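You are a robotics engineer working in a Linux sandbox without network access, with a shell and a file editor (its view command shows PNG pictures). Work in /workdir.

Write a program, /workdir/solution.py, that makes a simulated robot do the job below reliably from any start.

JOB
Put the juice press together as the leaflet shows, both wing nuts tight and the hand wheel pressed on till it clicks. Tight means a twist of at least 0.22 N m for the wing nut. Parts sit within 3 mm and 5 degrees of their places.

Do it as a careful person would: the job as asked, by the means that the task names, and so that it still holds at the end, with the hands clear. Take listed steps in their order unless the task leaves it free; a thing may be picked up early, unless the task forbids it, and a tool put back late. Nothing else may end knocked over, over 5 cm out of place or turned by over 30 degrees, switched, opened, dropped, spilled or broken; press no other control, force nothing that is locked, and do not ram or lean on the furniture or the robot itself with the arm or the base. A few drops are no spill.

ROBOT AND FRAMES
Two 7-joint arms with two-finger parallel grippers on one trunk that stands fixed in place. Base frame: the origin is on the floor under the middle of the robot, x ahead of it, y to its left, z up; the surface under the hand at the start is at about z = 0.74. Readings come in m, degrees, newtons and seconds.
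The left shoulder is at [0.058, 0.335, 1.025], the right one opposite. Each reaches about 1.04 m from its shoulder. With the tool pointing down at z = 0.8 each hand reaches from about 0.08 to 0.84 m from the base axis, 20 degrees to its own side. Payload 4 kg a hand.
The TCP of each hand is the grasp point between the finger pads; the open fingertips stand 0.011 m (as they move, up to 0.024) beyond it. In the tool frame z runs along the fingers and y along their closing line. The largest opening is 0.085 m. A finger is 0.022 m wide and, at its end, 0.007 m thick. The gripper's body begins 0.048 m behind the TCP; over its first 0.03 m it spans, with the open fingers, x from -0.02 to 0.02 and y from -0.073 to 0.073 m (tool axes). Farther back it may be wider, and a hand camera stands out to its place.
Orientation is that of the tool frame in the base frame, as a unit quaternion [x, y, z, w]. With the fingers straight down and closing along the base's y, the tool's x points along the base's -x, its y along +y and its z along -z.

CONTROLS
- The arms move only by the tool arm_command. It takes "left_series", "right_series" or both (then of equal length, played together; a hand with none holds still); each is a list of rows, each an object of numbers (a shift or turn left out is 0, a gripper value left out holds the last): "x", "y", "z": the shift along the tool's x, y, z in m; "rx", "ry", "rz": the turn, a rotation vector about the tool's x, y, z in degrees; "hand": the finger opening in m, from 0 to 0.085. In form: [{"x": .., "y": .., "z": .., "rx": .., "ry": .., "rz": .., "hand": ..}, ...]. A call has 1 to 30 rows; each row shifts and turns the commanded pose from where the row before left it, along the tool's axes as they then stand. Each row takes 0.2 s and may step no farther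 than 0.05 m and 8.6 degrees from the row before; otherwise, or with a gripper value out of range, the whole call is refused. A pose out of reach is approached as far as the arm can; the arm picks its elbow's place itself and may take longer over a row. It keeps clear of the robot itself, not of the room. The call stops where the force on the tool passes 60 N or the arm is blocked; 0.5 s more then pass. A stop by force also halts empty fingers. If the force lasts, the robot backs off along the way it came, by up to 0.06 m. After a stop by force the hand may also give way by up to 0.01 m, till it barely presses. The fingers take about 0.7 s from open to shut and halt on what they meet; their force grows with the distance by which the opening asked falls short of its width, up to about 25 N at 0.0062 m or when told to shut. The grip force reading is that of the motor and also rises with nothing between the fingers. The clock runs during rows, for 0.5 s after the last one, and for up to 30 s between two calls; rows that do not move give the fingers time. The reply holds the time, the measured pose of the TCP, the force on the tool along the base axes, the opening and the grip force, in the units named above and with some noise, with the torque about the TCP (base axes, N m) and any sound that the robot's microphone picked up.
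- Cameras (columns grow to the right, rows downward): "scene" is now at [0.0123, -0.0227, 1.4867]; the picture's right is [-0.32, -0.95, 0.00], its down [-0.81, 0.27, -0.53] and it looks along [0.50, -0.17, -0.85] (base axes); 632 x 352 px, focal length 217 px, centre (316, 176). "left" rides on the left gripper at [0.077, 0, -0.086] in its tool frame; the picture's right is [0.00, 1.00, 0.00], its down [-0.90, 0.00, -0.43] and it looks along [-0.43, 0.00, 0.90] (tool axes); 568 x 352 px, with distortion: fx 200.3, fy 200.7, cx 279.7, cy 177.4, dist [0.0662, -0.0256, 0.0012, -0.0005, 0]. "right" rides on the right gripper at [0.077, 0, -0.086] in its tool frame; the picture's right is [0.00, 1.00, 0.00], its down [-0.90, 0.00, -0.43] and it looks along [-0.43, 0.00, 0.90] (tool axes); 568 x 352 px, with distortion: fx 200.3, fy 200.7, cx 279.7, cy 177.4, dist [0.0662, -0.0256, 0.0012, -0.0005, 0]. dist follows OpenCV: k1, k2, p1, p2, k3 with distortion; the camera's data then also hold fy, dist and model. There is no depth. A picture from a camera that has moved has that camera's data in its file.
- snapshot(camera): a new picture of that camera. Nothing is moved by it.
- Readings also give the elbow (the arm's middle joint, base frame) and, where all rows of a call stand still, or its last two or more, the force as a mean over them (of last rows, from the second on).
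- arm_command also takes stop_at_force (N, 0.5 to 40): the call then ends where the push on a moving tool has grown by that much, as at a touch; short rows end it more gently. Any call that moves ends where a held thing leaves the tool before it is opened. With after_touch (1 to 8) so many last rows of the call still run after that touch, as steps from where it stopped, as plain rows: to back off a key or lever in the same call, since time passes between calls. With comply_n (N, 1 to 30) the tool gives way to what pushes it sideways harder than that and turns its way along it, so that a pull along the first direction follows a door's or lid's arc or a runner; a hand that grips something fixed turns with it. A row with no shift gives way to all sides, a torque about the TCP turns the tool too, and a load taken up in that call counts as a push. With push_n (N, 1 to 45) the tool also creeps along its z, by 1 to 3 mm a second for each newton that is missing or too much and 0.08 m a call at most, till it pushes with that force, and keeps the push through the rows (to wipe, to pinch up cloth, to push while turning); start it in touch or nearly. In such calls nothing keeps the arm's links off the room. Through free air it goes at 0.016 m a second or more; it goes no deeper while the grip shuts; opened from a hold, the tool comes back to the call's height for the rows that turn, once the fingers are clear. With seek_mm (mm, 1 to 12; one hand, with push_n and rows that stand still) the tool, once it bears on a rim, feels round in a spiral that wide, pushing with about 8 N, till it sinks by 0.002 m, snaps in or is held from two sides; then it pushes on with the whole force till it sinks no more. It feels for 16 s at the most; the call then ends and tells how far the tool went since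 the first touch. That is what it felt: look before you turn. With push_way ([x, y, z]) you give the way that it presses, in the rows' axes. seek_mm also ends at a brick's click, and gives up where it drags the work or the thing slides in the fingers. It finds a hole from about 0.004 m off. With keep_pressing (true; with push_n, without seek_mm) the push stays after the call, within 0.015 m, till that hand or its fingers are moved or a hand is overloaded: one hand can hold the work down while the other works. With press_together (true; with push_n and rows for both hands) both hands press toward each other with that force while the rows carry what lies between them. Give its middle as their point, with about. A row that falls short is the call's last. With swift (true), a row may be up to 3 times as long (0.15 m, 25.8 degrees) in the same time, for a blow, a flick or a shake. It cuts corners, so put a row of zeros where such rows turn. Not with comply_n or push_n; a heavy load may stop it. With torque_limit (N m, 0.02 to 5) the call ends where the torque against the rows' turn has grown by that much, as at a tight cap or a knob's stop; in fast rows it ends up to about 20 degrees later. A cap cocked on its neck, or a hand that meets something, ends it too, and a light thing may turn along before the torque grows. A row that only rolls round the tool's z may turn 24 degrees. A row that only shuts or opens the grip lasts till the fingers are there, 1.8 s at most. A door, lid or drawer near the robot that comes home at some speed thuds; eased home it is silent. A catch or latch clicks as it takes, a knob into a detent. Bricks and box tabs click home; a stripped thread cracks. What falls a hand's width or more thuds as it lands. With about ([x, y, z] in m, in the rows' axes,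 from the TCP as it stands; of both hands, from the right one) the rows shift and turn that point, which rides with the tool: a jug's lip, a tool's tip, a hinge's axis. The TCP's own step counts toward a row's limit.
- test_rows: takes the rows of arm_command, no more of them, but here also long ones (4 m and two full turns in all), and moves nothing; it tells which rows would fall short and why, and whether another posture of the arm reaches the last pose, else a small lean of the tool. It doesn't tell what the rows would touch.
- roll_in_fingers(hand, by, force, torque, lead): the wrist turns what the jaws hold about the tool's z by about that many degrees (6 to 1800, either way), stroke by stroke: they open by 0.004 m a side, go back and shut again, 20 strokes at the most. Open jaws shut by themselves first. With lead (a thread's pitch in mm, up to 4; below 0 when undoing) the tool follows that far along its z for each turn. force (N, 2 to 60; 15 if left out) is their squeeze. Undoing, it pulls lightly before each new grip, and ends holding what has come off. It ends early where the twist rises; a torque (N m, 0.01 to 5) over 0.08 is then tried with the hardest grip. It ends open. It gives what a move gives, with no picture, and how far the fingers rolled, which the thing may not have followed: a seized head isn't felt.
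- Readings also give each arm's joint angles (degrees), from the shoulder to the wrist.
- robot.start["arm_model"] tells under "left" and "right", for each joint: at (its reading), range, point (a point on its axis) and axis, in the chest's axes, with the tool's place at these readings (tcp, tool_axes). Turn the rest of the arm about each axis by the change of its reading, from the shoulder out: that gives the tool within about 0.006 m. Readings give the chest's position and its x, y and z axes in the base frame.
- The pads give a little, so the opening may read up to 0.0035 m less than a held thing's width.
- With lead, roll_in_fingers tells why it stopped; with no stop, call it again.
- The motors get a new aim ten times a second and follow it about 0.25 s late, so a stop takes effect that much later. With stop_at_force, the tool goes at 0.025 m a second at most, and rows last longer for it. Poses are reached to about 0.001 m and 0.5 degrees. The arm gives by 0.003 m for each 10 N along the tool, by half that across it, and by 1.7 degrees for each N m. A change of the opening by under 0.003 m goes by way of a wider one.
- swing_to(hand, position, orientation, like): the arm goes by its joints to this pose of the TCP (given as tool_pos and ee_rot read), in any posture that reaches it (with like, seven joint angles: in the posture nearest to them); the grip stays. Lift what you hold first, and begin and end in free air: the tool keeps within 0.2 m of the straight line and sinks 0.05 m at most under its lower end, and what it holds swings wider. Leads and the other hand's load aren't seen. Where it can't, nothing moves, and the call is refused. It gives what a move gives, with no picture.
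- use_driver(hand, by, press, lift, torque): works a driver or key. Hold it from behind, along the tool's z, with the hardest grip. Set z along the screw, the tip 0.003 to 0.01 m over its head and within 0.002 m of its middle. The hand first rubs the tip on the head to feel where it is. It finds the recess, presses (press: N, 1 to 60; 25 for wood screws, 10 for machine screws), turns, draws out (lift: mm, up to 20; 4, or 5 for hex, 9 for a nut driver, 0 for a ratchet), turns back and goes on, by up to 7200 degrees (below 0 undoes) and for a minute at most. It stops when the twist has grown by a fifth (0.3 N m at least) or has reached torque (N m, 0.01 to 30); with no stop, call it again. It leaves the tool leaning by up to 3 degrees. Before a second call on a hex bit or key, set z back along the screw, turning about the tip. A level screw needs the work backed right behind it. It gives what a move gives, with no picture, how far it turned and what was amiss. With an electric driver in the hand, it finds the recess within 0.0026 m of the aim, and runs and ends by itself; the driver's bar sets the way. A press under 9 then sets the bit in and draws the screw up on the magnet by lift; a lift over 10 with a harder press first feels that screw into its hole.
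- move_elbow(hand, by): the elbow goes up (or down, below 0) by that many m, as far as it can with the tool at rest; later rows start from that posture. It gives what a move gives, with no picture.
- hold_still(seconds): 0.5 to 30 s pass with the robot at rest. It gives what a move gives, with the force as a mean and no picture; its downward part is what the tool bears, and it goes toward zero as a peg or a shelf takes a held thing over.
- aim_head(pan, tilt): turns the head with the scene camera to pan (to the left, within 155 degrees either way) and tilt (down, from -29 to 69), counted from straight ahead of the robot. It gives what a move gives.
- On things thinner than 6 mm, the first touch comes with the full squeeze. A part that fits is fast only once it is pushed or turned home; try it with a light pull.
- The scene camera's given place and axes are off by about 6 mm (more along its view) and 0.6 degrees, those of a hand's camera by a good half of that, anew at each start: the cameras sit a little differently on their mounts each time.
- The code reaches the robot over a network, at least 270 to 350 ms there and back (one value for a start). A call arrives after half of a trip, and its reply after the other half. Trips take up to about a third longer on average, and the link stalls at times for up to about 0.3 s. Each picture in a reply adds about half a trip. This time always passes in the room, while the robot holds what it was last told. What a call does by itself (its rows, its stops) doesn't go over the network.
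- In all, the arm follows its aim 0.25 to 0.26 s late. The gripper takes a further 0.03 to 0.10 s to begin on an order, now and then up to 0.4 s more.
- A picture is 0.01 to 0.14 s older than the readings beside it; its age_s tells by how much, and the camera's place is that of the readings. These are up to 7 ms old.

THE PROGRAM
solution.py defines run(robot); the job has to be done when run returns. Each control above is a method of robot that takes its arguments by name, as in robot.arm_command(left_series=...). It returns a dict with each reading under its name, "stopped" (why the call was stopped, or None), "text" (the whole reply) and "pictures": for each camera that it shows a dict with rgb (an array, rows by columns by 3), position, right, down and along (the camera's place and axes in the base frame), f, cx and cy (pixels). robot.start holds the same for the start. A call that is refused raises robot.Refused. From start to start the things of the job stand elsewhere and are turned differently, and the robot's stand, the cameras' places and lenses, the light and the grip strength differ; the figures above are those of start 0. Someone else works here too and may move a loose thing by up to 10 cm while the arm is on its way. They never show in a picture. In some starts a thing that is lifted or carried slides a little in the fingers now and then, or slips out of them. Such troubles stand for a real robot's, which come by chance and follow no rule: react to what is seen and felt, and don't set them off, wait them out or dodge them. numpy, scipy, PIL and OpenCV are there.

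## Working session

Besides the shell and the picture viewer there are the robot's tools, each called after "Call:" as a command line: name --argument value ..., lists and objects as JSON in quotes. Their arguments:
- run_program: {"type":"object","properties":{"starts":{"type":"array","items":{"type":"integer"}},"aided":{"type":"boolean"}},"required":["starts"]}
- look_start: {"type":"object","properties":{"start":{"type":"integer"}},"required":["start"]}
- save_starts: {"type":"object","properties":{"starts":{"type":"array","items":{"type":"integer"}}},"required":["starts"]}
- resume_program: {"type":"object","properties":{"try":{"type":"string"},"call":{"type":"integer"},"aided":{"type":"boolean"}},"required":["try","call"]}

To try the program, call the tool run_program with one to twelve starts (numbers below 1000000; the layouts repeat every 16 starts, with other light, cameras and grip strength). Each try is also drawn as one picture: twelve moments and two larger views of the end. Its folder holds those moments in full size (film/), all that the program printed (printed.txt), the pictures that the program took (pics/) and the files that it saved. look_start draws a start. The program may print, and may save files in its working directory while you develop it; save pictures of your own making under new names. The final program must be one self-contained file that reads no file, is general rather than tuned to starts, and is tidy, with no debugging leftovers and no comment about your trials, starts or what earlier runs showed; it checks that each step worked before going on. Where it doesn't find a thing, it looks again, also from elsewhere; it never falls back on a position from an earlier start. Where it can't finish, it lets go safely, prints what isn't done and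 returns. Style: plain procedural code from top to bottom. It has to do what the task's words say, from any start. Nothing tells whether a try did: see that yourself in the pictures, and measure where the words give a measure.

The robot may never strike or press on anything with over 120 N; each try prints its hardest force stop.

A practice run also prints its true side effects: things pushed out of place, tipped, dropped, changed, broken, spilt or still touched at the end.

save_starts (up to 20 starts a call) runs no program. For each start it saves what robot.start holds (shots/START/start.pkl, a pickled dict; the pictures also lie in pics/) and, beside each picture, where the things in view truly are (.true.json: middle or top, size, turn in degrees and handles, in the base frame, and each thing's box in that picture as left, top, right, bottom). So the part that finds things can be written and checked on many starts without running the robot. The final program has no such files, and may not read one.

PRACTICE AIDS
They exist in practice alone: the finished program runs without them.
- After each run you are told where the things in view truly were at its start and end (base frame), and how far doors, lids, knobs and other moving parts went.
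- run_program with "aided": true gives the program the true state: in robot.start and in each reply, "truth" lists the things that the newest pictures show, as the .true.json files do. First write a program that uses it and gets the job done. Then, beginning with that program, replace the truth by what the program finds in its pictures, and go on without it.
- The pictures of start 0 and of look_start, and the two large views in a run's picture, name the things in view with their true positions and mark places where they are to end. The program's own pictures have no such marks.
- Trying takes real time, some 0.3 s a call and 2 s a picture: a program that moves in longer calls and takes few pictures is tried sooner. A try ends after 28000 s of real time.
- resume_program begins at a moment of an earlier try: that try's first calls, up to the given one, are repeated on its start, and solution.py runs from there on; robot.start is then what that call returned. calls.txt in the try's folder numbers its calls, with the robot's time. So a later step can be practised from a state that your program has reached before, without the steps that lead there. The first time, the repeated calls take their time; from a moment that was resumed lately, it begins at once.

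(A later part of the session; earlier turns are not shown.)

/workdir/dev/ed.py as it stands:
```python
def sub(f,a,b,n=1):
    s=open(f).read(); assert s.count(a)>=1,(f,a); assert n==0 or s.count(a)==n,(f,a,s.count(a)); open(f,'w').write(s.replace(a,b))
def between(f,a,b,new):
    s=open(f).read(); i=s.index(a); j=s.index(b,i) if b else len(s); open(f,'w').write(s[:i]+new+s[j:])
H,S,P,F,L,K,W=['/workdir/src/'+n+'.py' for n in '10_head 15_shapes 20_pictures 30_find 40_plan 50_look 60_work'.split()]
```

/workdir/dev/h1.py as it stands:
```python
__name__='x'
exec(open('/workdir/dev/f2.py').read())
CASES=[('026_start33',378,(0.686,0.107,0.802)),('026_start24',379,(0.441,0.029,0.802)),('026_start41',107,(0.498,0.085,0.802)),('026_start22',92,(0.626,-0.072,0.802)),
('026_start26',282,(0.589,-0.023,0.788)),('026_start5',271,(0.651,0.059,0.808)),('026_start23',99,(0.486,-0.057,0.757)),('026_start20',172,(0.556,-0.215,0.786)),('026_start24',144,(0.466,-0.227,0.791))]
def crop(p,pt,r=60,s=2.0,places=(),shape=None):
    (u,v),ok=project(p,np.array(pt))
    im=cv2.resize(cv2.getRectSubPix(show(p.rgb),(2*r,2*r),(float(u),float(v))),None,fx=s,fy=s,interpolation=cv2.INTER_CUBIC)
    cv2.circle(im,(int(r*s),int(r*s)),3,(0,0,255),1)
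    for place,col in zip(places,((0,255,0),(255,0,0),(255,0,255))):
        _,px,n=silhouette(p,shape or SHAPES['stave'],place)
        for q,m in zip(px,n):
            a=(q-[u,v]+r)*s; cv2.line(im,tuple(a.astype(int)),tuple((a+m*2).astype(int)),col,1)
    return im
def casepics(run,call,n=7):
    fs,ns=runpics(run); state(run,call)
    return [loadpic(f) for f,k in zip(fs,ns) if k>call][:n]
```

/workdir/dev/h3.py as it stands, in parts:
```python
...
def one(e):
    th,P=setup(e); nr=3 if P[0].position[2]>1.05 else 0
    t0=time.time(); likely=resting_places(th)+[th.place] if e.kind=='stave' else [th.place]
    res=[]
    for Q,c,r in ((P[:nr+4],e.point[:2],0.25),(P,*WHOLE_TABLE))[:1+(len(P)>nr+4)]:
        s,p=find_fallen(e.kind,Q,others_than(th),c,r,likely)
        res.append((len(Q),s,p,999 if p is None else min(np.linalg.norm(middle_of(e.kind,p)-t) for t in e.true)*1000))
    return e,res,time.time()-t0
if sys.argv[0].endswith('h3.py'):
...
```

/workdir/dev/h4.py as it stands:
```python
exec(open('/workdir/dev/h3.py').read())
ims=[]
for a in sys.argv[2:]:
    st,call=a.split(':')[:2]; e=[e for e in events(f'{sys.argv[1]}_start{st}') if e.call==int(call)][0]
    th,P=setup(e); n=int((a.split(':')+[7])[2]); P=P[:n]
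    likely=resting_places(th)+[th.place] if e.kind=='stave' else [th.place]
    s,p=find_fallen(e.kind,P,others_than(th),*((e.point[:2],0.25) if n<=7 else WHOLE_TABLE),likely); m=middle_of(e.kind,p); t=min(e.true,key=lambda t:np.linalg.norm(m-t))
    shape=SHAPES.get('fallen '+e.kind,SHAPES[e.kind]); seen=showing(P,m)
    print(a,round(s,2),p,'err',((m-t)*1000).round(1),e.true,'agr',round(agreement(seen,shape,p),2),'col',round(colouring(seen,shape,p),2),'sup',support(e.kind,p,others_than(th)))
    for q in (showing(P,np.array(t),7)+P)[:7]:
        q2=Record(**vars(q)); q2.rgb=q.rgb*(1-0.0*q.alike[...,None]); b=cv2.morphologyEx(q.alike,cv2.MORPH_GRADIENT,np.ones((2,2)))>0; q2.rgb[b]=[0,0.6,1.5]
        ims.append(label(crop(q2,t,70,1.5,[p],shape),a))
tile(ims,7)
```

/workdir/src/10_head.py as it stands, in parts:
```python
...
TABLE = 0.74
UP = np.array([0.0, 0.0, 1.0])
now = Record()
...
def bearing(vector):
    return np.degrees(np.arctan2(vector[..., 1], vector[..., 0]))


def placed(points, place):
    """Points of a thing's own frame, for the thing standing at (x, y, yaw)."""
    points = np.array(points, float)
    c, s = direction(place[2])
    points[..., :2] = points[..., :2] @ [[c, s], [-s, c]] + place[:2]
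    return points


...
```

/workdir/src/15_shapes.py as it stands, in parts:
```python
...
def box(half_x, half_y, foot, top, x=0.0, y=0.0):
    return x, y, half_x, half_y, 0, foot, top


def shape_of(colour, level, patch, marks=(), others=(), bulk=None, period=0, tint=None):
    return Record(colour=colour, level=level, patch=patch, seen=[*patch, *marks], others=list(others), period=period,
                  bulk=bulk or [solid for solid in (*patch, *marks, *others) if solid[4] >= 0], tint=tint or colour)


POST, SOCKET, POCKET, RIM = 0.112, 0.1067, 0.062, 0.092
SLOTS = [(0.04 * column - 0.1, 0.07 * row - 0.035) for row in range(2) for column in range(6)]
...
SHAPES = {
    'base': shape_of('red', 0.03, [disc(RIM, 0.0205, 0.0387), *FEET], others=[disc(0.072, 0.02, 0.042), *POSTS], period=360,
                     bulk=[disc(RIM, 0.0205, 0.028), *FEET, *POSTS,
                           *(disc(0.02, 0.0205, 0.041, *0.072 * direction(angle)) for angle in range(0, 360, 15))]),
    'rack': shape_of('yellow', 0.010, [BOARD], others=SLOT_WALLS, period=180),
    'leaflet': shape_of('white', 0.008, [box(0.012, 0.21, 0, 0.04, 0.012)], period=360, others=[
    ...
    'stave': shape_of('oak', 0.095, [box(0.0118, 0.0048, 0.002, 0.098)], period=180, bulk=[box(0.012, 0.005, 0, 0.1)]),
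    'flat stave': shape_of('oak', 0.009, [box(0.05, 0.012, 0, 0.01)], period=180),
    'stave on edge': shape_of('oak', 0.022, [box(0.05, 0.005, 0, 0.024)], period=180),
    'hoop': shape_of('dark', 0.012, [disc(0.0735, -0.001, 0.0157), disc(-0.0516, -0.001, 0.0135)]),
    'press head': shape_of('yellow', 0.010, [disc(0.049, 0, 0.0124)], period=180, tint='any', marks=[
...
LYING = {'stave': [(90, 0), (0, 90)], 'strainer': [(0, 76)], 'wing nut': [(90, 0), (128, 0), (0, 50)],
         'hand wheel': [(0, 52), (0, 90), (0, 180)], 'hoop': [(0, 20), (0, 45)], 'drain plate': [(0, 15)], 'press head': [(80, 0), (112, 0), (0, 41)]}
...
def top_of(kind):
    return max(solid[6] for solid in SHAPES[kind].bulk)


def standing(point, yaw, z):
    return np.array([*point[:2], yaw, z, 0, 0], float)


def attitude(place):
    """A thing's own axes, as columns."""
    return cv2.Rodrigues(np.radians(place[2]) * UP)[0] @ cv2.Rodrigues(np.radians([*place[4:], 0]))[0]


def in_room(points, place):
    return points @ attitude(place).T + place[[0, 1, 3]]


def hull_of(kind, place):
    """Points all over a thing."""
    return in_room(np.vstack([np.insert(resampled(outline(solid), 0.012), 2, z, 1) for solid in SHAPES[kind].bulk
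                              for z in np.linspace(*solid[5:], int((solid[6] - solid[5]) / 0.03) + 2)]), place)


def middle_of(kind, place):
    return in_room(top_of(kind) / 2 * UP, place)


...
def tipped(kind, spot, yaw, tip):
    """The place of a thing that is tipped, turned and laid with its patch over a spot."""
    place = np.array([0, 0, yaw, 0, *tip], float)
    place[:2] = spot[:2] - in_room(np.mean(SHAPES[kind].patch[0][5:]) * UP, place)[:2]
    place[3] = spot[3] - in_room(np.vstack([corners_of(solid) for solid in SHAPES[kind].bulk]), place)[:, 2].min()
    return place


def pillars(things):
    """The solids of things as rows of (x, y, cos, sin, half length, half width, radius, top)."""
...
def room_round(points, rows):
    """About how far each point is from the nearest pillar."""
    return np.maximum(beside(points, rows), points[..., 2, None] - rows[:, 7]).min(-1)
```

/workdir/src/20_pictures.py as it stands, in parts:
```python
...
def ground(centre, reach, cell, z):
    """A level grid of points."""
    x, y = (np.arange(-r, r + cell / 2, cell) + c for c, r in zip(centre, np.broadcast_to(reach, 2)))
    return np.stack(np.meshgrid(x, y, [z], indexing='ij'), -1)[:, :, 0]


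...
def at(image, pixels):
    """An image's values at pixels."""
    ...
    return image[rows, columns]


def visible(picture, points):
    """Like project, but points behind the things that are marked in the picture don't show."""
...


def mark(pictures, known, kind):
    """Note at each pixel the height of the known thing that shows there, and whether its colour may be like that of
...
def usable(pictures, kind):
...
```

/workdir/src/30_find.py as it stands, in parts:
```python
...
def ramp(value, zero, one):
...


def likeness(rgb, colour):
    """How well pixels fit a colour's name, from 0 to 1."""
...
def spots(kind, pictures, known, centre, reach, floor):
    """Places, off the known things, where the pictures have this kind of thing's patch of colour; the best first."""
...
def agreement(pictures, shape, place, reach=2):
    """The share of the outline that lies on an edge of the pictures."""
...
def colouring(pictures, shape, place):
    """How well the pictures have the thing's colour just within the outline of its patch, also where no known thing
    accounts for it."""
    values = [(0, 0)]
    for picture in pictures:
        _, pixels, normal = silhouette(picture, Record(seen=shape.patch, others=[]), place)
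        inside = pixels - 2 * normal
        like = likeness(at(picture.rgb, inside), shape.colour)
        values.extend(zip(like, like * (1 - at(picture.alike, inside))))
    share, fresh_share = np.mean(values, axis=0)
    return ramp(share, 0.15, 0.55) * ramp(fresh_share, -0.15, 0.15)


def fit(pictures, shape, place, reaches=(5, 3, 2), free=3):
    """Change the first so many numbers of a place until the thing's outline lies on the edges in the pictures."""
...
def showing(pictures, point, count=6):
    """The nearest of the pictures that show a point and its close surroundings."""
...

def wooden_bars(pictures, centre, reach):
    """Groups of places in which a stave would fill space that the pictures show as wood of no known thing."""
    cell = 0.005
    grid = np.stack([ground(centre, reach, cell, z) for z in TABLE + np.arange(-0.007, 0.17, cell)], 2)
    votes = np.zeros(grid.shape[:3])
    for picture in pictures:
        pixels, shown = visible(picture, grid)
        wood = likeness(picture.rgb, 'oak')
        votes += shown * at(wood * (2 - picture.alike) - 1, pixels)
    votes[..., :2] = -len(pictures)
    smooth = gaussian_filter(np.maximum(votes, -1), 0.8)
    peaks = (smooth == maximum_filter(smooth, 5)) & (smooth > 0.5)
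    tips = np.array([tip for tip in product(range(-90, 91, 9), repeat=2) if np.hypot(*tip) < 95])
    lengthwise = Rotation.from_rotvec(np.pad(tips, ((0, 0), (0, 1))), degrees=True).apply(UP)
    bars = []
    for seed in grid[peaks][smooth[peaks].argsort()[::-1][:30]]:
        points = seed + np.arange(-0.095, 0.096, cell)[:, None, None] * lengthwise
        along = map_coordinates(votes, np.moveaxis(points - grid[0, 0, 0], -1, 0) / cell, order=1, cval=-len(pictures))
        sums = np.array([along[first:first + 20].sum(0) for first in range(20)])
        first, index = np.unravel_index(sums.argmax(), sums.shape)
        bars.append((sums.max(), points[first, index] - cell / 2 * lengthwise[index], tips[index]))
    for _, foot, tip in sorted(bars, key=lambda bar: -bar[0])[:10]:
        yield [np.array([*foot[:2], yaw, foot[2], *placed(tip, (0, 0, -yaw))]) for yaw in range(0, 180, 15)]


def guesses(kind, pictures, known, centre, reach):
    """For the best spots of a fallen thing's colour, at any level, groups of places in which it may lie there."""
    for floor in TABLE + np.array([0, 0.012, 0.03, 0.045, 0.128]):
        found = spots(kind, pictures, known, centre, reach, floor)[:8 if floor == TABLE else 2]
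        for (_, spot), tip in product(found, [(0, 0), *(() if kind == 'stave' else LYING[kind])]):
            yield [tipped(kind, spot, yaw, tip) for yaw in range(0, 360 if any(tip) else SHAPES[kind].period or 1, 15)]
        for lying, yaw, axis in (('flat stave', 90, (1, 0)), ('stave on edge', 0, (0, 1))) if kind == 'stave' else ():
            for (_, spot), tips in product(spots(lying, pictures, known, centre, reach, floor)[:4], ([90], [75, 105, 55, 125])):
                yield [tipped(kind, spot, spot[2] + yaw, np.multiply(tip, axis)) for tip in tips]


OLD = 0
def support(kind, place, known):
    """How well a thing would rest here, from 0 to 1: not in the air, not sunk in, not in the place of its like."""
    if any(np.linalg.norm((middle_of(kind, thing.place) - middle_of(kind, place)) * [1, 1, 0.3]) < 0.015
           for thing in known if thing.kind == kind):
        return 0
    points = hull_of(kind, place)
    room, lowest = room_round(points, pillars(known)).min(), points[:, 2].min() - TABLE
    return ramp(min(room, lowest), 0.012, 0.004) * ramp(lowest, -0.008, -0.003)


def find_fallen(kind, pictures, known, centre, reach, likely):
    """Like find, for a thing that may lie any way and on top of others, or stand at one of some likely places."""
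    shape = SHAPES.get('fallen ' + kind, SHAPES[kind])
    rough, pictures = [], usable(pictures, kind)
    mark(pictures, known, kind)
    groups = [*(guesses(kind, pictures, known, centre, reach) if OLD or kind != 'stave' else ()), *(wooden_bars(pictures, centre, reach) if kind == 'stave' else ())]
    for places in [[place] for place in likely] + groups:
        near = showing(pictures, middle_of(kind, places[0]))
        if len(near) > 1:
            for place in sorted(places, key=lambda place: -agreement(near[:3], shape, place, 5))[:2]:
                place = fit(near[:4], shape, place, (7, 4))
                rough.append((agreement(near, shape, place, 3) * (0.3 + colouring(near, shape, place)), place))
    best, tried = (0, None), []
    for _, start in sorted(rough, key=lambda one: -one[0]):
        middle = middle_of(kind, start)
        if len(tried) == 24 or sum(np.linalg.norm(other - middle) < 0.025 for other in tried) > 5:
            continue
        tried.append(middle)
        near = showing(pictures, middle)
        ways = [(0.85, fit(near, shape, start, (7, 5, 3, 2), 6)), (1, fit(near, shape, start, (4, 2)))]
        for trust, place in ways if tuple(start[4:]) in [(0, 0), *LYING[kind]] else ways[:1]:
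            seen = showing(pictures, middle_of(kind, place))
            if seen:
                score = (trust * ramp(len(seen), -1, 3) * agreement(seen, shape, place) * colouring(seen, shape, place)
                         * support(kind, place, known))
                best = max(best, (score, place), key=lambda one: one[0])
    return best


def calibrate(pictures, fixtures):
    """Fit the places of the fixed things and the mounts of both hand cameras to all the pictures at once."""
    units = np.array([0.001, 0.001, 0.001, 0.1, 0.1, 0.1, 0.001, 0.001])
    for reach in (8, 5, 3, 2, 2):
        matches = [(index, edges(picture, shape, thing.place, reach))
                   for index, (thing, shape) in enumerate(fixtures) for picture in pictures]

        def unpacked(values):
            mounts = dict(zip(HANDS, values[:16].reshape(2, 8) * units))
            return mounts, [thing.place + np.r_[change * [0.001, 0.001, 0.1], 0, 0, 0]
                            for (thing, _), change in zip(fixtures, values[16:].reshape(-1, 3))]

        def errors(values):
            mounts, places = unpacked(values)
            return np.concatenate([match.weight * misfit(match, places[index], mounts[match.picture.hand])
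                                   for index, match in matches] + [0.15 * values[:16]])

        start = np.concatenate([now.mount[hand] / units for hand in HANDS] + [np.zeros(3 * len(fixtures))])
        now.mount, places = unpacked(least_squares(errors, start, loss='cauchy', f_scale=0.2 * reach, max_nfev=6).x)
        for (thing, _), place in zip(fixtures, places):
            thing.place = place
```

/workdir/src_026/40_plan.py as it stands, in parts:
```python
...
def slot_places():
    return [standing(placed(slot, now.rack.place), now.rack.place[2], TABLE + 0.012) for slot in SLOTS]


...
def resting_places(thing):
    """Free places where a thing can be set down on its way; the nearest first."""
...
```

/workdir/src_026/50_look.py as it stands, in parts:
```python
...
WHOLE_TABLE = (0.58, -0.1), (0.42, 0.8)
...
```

View /workdir/pics/a.png

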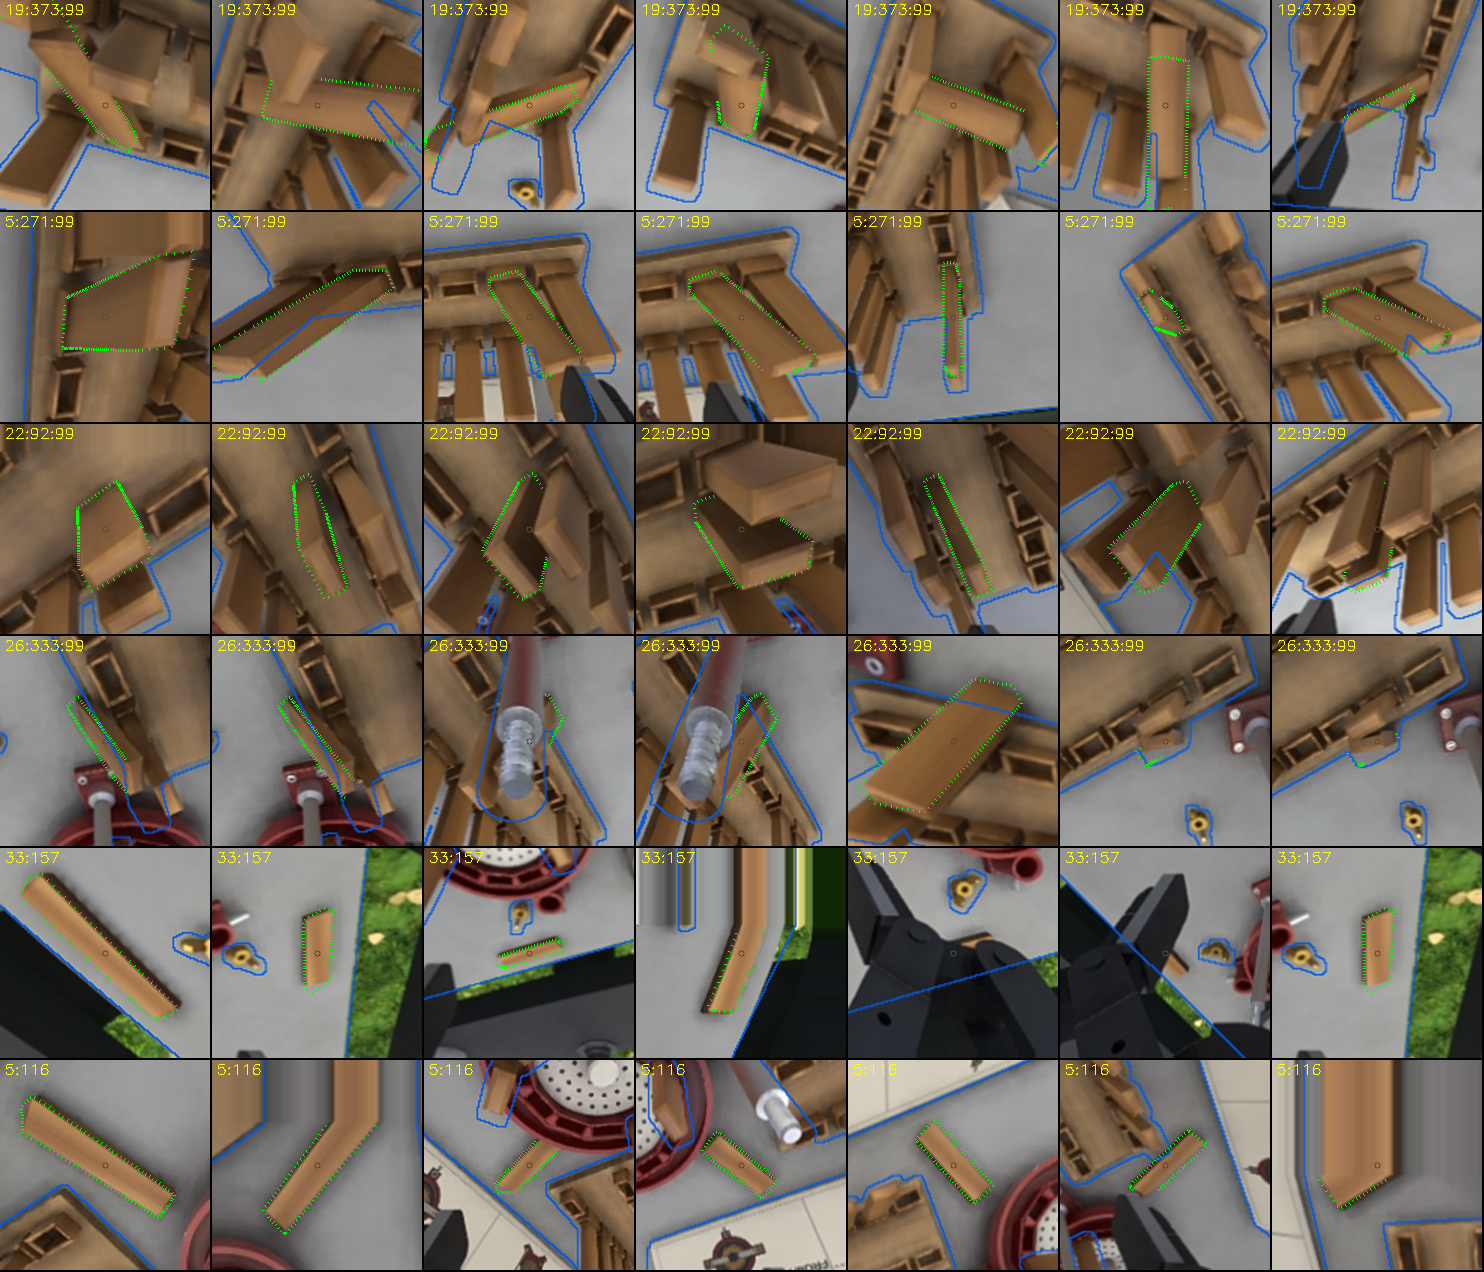

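```bash
cd /workdir; cat > /tmp/e.py <<'E'
exec(open('/workdir/dev/ed.py').read())
sub(F,"OLD = 0\n","")
between(F,"def wooden_bars(","def support(",'''def guesses(kind, pictures, known, centre, reach):
    """For the best spots of a fallen thing's colour, at any level, groups of places in which it may lie there."""
    for floor in TABLE + np.array([0, 0.012, 0.03, 0.045, 0.128]):
        found = spots(kind, pictures, known, centre, reach, floor)[:8 if floor == TABLE else 2]
        for (_, spot), tip in product(found, [(0, 0), *LYING[kind]]):
            yield [tipped(kind, spot, yaw, tip) for yaw in range(0, 360 if any(tip) else SHAPES[kind].period or 1, 15)]


def stave_guesses(pictures, centre, reach):
    """Groups of places in which a stave would fill space that the pictures show as wood of no known thing,
    or would lie between the rows of the rack."""
    cell = 0.005
    grid = np.stack([ground(centre, reach, cell, z) for z in TABLE + np.arange(-0.007, 0.17, cell)], 2)
    votes = np.zeros(grid.shape[:3])
    for picture in pictures:
        pixels, shown = visible(picture, grid)
        votes += shown * at(likeness(picture.rgb, 'oak') * (2 - picture.alike) - 1, pixels)
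    votes[..., :2] = -len(pictures)
    smooth = gaussian_filter(np.maximum(votes, -1), 0.8)
    peaks = (smooth == maximum_filter(smooth, 5)) & (smooth > 0.5)
    tips = np.array([tip for tip in product(range(-90, 91, 9), repeat=2) if np.hypot(*tip) < 95])
    lengthwise = Rotation.from_rotvec(np.pad(tips, ((0, 0), (0, 1))), degrees=True).apply(UP)
    bars = []
    for seed in grid[peaks][smooth[peaks].argsort()[::-1][:30]]:
        points = seed + np.arange(-0.095, 0.096, cell)[:, None, None] * lengthwise
        along = map_coordinates(votes, np.moveaxis(points - grid[0, 0, 0], -1, 0) / cell, order=1, cval=-len(pictures))
        sums = np.array([along[first:first + 20].sum(0) for first in range(20)])
        first, index = np.unravel_index(sums.argmax(), sums.shape)
        bars.append((sums.max(), points[first, index] - cell / 2 * lengthwise[index], tips[index]))
    for _, foot, tip in sorted(bars, key=lambda bar: -bar[0])[:10]:
        yield [np.array([*foot[:2], yaw, foot[2], *placed(tip, (0, 0, -yaw))]) for yaw in range(0, 180, 15)]
    for x, (tip, yaw) in product((-0.05, 0, 0.05), (((90, 0), 90), ((0, 90), 0))):
        yield [tipped('stave', standing(placed((x, y), now.rack.place), 0, TABLE + 0.012), now.rack.place[2] + yaw + turn, tip)
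               for y in (-0.012, -0.004, 0.004, 0.012) for turn in range(-16, 17, 8)]


def laid_down(place):
    """The nearest place in which a stave rests on the table: on edge, flat or on end."""
    frame = attitude(place)
    tip, level_axis, yaw = [((0, 90), 2, 0), ((90, 0), 2, 90), ((0, 0), 0, 0)][abs(frame[2]).argmax()]
    return tipped('stave', standing(middle_of('stave', place), 0, TABLE), bearing(frame[:, level_axis]) + yaw, tip)


def refined(kind, shape, pictures, start):
    """Fitted places near a start, each with the trust that it earns: most where the thing rests on a level floor."""
    free = fit(pictures, shape, start, (7, 5, 3, 2), 6)
    yield 0.85, free
    if tuple(start[4:]) in [(0, 0), *LYING[kind]]:
        yield 1, fit(pictures, shape, start, (4, 2))
    if kind == 'stave':
        yield 1, fit(pictures, shape, laid_down(free), (4, 2))
        slid = [np.insert(in_room(slide * UP, free), [2, 3, 3], free[[2, 4, 5]]) for slide in np.arange(-0.03, 0.031, 0.003)]
        yield 0.85, fit(pictures, shape, max(slid, key=lambda place: agreement(pictures, shape, place, 3)), (4, 2), 6)


''')
between(F,"def find_fallen(","def calibrate(",'''def find_fallen(kind, pictures, known, centre, reach, likely):
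    """Like find, for a thing that may lie any way and on top of others, or stand at one of some likely places."""
    shape = SHAPES.get('fallen ' + kind, SHAPES[kind])
    rough, pictures = [], usable(pictures, kind)
    mark(pictures, known, kind)
    groups = stave_guesses(pictures, centre, reach) if kind == 'stave' else guesses(kind, pictures, known, centre, reach)
    for places in chain(([place] for place in likely), groups):
        near = showing(pictures, middle_of(kind, places[0]))
        if len(near) > 1:
            for place in sorted(places, key=lambda place: -agreement(near[:4], shape, place, 5))[:2]:
                place = fit(near[:4], shape, place, (7, 4))
                rough.append((agreement(near, shape, place, 3) * (0.3 + colouring(near, shape, place)), place))
    best, tried = (0, None), []
    for _, start in sorted(rough, key=lambda one: -one[0]):
        middle = middle_of(kind, start)
        if len(tried) == 24 or sum(np.linalg.norm(other - middle) < 0.025 for other in tried) > 5:
            continue
        tried.append(middle)
        for trust, place in refined(kind, shape, showing(pictures, middle, 8) or pictures, start):
            seen = showing(pictures, middle_of(kind, place), 8)
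            if seen:
                score = (trust * ramp(len(seen), -1, 3) * agreement(seen, shape, place) * colouring(seen, shape, place)
                         * support(kind, place, known))
                best = max(best, (score, place), key=lambda one: one[0])
    return best


''')
sub(S,"""    'flat stave': shape_of('oak', 0.009, [box(0.05, 0.012, 0, 0.01)], period=180),
    'stave on edge': shape_of('oak', 0.022, [box(0.05, 0.005, 0, 0.024)], period=180),
""","")
E
python /tmp/e.py; export OMP_NUM_THREADS=1
cat >> dev/h3.py <<'E'
E
python - <<'E'
s=open('/workdir/dev/h3.py').read()
s=s.replace("    return e,res,time.time()-t0","""    if os.environ.get('FALSE') and p is not None:
        th.place=p; s,p=find_fallen(e.kind,Q,now.things,c,r,resting_places(th) if e.kind=='stave' else []); res.insert(0,(0,s,p,0))
    return e,res,time.time()-t0""")
open('/workdir/dev/h3.py','w').write(s)
E
time FALSE=1 python dev/h3.py 026 33:378 24:379 41:107 22:92 26:282 26:333 5:271 23:99 20:172 20:121 24:144 33:38 33:74 19:373 33:157 5:116 28:333 26:169
```

```text
19:373 z62 n0 s0.20 tip99 e0.0 | n7 s0.44 tip55 e3.9 | n27 s0.32 tip55 e2.9 49s
20:121 z47 n0 s0.38 tip90 e0.0 | n7 s0.76 tip90 e1.9 | n19 s0.78 tip90 e2.1 35s
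20:172 z46 n0 s0.24 tip90 e0.0 | n7 s0.64 tip90 e1.4 | n31 s0.64 tip90 e1.4 47s
22:92 z62 n0 s0.23 tip0 e0.0 | n7 s0.27 tip90 e75.6 | n31 s0.24 tip90 e85.1 48s BAD
23:99 z17 n0 s0.27 tip0 e0.0 | n7 s0.61 tip90 e13.4 | n31 s0.74 tip90 e2.9 44s
24:144 z51 n0 s0.34 tip86 e0.0 | n7 s0.65 tip85 e2.2 | n19 s0.68 tip85 e2.1 41s
24:379 z62 n0 s0.21 tip90 e0.0 | n7 s0.69 tip8 e1.8 | n19 s0.69 tip8 e1.8 41s
26:169 z50 n0 s0.27 tip98 e0.0 | n7 s0.73 tip0 e1.2 13s
26:282 z62 n0 s0.22 tip91 e0.0 | n7 s0.49 tip19 e4.0 | n19 s0.70 tip19 e1.8 37s
26:333 z62 n0 s0.32 tip90 e0.0 | n7 s0.69 tip19 e2.1 | n31 s0.47 tip18 e2.5 48s
28:333 z5 n0 s0.29 tip90 e0.0 | n7 s0.86 tip90 e0.9 17s
33:38 z12 n0 s0.31 tip89 e0.0 | n7 s0.76 tip90 e1.8 | n11 s0.73 tip90 e0.8 28s
33:74 z50 n0 s0.34 tip89 e0.0 | n7 s0.81 tip0 e0.6 15s
33:157 z5 n0 s0.39 tip90 e0.0 | n7 s0.77 tip90 e4.3 | n11 s0.81 tip90 e1.1 26s
33:378 z62 n0 s0.28 tip90 e0.0 | n7 s0.69 tip0 e2.0 | n19 s0.72 tip0 e0.8 41s
41:107 z62 n0 s0.27 tip93 e0.0 | n7 s0.63 tip0 e0.8 | n23 s0.70 tip0 e0.6 36s
5:116 z5 n0 s0.30 tip91 e0.0 | n7 s0.88 tip90 e1.6 | n11 s0.87 tip90 e1.6 30s
5:271 z68 n0 s0.22 tip90 e0.0 | n7 s0.25 tip0 e19.0 | n31 s0.49 tip16 e1.6 39s
real	5m34.436s
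user	10m24.789s
sys	0m7.150s
```

```bash
cd /workdir; python - <<'E'
s=open('/workdir/dev/h4.py').read()
s=s.replace("m=middle_of(e.kind,p); t=min","\n    if os.environ.get('FALSE'): th.place=p; s,p=find_fallen(e.kind,P,now.things,*((e.point[:2],0.25) if n<=7 else WHOLE_TABLE),resting_places(th)); e.true=[middle_of(e.kind,p)]\n    m=middle_of(e.kind,p); t=min")
open('/workdir/dev/h4.py','w').write(s)
E
export OMP_NUM_THREADS=1; time FALSE=1 python dev/h4.py 026 20:121:99 33:157:99 33:74 5:116:99
```

```text
20:121:99 0.38 [ 0.5538 -0.0159 98.4872  0.752   0.     90.    ] err [0. 0. 0.] [array([0.5464, 0.0335, 0.752 ])] agr 0.82 col 0.5 sup 1.0
33:157:99 0.39 [  0.5914   0.1559 106.5536   0.752    0.      90.    ] err [0. 0. 0.] [array([0.5771, 0.2038, 0.752 ])] agr 0.77 col 0.5 sup 1.0
33:74 0.34 [  0.6146   0.1038  90.1147   0.7624 -26.7721  84.7297] err [0. 0. 0.] [array([0.5995, 0.1514, 0.7634])] agr 0.8 col 0.5 sup 1.0
5:116:99 0.3 [  0.7062  -0.015   63.8405   0.7617 -29.2403  86.1913] err [0. 0. 0.] [array([0.7127, 0.0346, 0.7608])] agr 0.73 col 0.5 sup 1.0
real	1m26.012s
user	1m24.012s
sys	0m1.286s
```

View /workdir/pics/a.png

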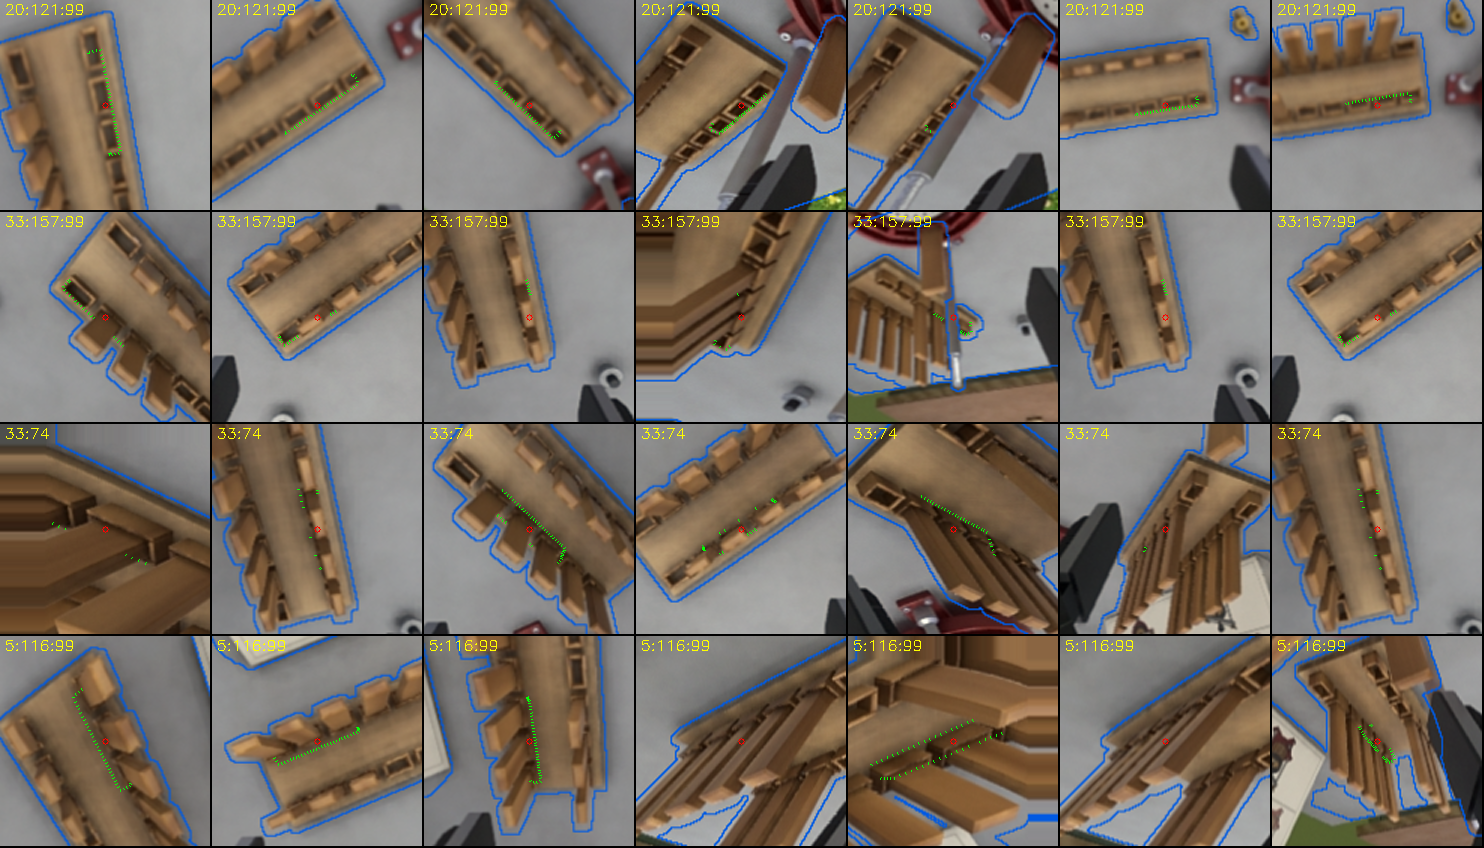

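```bash
cd /workdir; cat > /tmp/e.py <<'E'
exec(open('/workdir/dev/ed.py').read())
between(F,"def support(","def find_fallen(",'''def support(kind, place, known):
    """How well a thing would rest here, from 0 to 1: not in the air, not sunk in, not in the place of its like."""
    if any(np.linalg.norm((middle_of(kind, thing.place) - middle_of(kind, place)) * [1, 1, 0.3]) < 0.015
           for thing in known if thing.kind == kind):
        return 0
    points, axis = hull_of(kind, place), in_room(np.linspace(0, top_of(kind) * UP, 11), place)
    room, lowest = room_round(points, pillars(known)).min(), points[:, 2].min() - TABLE
    sunk = np.mean(room_round(axis, pillars(thing for thing in known if thing.kind in ('rack', 'stave'))) < 0.002)
    return ramp(min(room, lowest), 0.012, 0.004) * ramp(lowest, -0.008, -0.003) * ramp(sunk, 0.55, 0.3)


''')
sub(F,"ramp(fresh_share, -0.15, 0.15)","ramp(fresh_share, -0.06, 0.06)")
sub(F,"""                rough.append((agreement(near, shape, place, 3) * (0.3 + colouring(near, shape, place)), place))
""","""                rough.append((agreement(near, shape, place, 3) * (0.3 + colouring(near, shape, place))
                              * (1 + support(kind, place, known)), place))
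""")
E
python /tmp/e.py; export OMP_NUM_THREADS=1;time FALSE=1 python dev/h3.py 026 33:378 22:92 26:282 5:271 23:99 20:121 24:144 33:74 19:373 33:157 5:116 28:333
```

```text
19:373 z62 n0 s0.18 tip90 e0.0 | n7 s0.60 tip55 e3.9 | n27 s0.45 tip55 e2.9 49s
20:121 z47 n0 s0.26 tip5 e0.0 | n7 s0.76 tip90 e1.9 | n19 s0.78 tip90 e2.1 37s
22:92 z62 n0 s0.20 tip0 e0.0 | n7 s0.25 tip0 e93.1 | n31 s0.28 tip0 e13.0 44s BAD
23:99 z17 n0 s0.27 tip0 e0.0 | n7 s0.43 tip48 e28.8 | n31 s0.74 tip90 e2.9 40s
24:144 z51 n0 s0.27 tip93 e0.0 | n7 s0.65 tip85 e2.2 | n19 s0.68 tip85 e2.1 38s
26:282 z62 n0 s0.22 tip91 e0.0 | n7 s0.49 tip19 e4.0 | n19 s0.70 tip19 e1.8 36s
28:333 z5 n0 s0.27 tip0 e0.0 | n7 s0.86 tip90 e0.9 18s
33:74 z50 n0 s0.21 tip0 e0.0 | n7 s0.81 tip0 e0.6 14s
33:157 z5 n0 s0.22 tip0 e0.0 | n7 s0.77 tip90 e4.3 | n11 s0.81 tip90 e1.1 26s
33:378 z62 n0 s0.19 tip91 e0.0 | n7 s0.74 tip0 e2.0 | n19 s0.72 tip0 e0.8 42s
5:116 z5 n0 s0.25 tip0 e0.0 | n7 s0.88 tip90 e1.6 | n11 s0.87 tip90 e1.6 34s
5:271 z68 n0 s0.17 tip0 e0.0 | n7 s0.29 tip0 e19.0 | n31 s0.66 tip16 e1.6 47s
real	3m51.461s
user	6m59.713s
sys	0m4.354s
```

```bash
cd /workdir; cat > /tmp/e.py <<'E'
exec(open('/workdir/dev/ed.py').read())
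between(F,"def stave_guesses(","def laid_down(",'''def summits(values, grid, count):
    """The points of a grid at the highest peaks of its values."""
    values = gaussian_filter(values, 0.8)
    peaks = (values == maximum_filter(values, 5)) & (values > 0.5)
    return grid[peaks][values[peaks].argsort()[::-1][:count]]


def stave_guesses(pictures, centre, reach):
    """Groups of places in which a stave would fill space that the pictures show as wood of no known thing,
    or would lie between the rows of the rack."""
    cell = 0.005
    grid = np.stack([ground(centre, reach, cell, z) for z in TABLE + np.arange(-0.007, 0.17, cell)], 2)
    votes = np.zeros(grid.shape[:3])
    for picture in pictures:
        pixels, shown = visible(picture, grid)
        votes += shown * at(likeness(picture.rgb, 'oak') * (2 - picture.alike) - 1, pixels)
    votes[..., :2] = -len(pictures)
    tips = np.array([tip for tip in product(range(-90, 91, 9), repeat=2) if np.hypot(*tip) < 95])
    lengthwise = Rotation.from_rotvec(np.pad(tips, ((0, 0), (0, 1))), degrees=True).apply(UP)
    bars = []
    for seed in summits(np.maximum(votes, -1), grid, 30):
        points = seed + np.arange(-0.095, 0.096, cell)[:, None, None] * lengthwise
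        along = map_coordinates(votes, np.moveaxis(points - grid[0, 0, 0], -1, 0) / cell, order=1, cval=-len(pictures))
        sums = np.array([along[first:first + 20].sum(0) for first in range(20)])
        first, index = np.unravel_index(sums.argmax(), sums.shape)
        bars.append((sums.max(), points[first, index] - cell / 2 * lengthwise[index], tips[index]))
    for _, foot, tip in sorted(bars, key=lambda bar: -bar[0])[:10]:
        yield [np.array([*foot[:2], yaw, foot[2], *placed(tip, (0, 0, -yaw))]) for yaw in range(0, 180, 15)]
    for foot in summits(np.maximum(votes[..., 4:23].sum(2), -5), grid[:, :, 4], 6):
        yield [standing(foot[:2] + aside, yaw, TABLE + BOARD_TOP) for yaw in range(0, 180, 20)
               for aside in product((-0.005, 0, 0.005), repeat=2)]
    for x, (tip, yaw) in product((-0.05, 0, 0.05), (((90, 0), 90), ((0, 90), 0))):
        spots_across = [standing(placed((x, y), now.rack.place), 0, TABLE + BOARD_TOP) for y in (-0.012, -0.004, 0.004, 0.012)]
        yield [tipped('stave', spot, now.rack.place[2] + yaw + turn, tip) for spot in spots_across for turn in range(-16, 17, 8)]


''')
sub(S,"POST, SOCKET, POCKET, RIM = 0.112, 0.1067, 0.062, 0.092","POST, SOCKET, POCKET, RIM, BOARD_TOP = 0.112, 0.1067, 0.062, 0.092, 0.012")
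sub(L,"now.rack.place[2], TABLE + 0.012)","now.rack.place[2], TABLE + BOARD_TOP)")
E
python /tmp/e.py; export OMP_NUM_THREADS=1;time FALSE=1 python dev/h3.py 026 22:92 5:271 33:74 26:282
```

```text
22:92 z62 n0 s0.23 tip0 e0.0 | n7 s0.25 tip0 e93.1 | n31 s0.30 tip0 e5.1 49s BAD
26:282 z62 n0 s0.22 tip91 e0.0 | n7 s0.49 tip19 e4.0 | n19 s0.70 tip19 e1.8 41s
33:74 z50 n0 s0.21 tip0 e0.0 | n7 s0.81 tip0 e0.6 16s
5:271 z68 n0 s0.17 tip0 e0.0 | n7 s0.33 tip8 e9.2 | n31 s0.66 tip16 e1.7 44s
real	1m34.733s
user	2m27.881s
sys	0m1.543s
```

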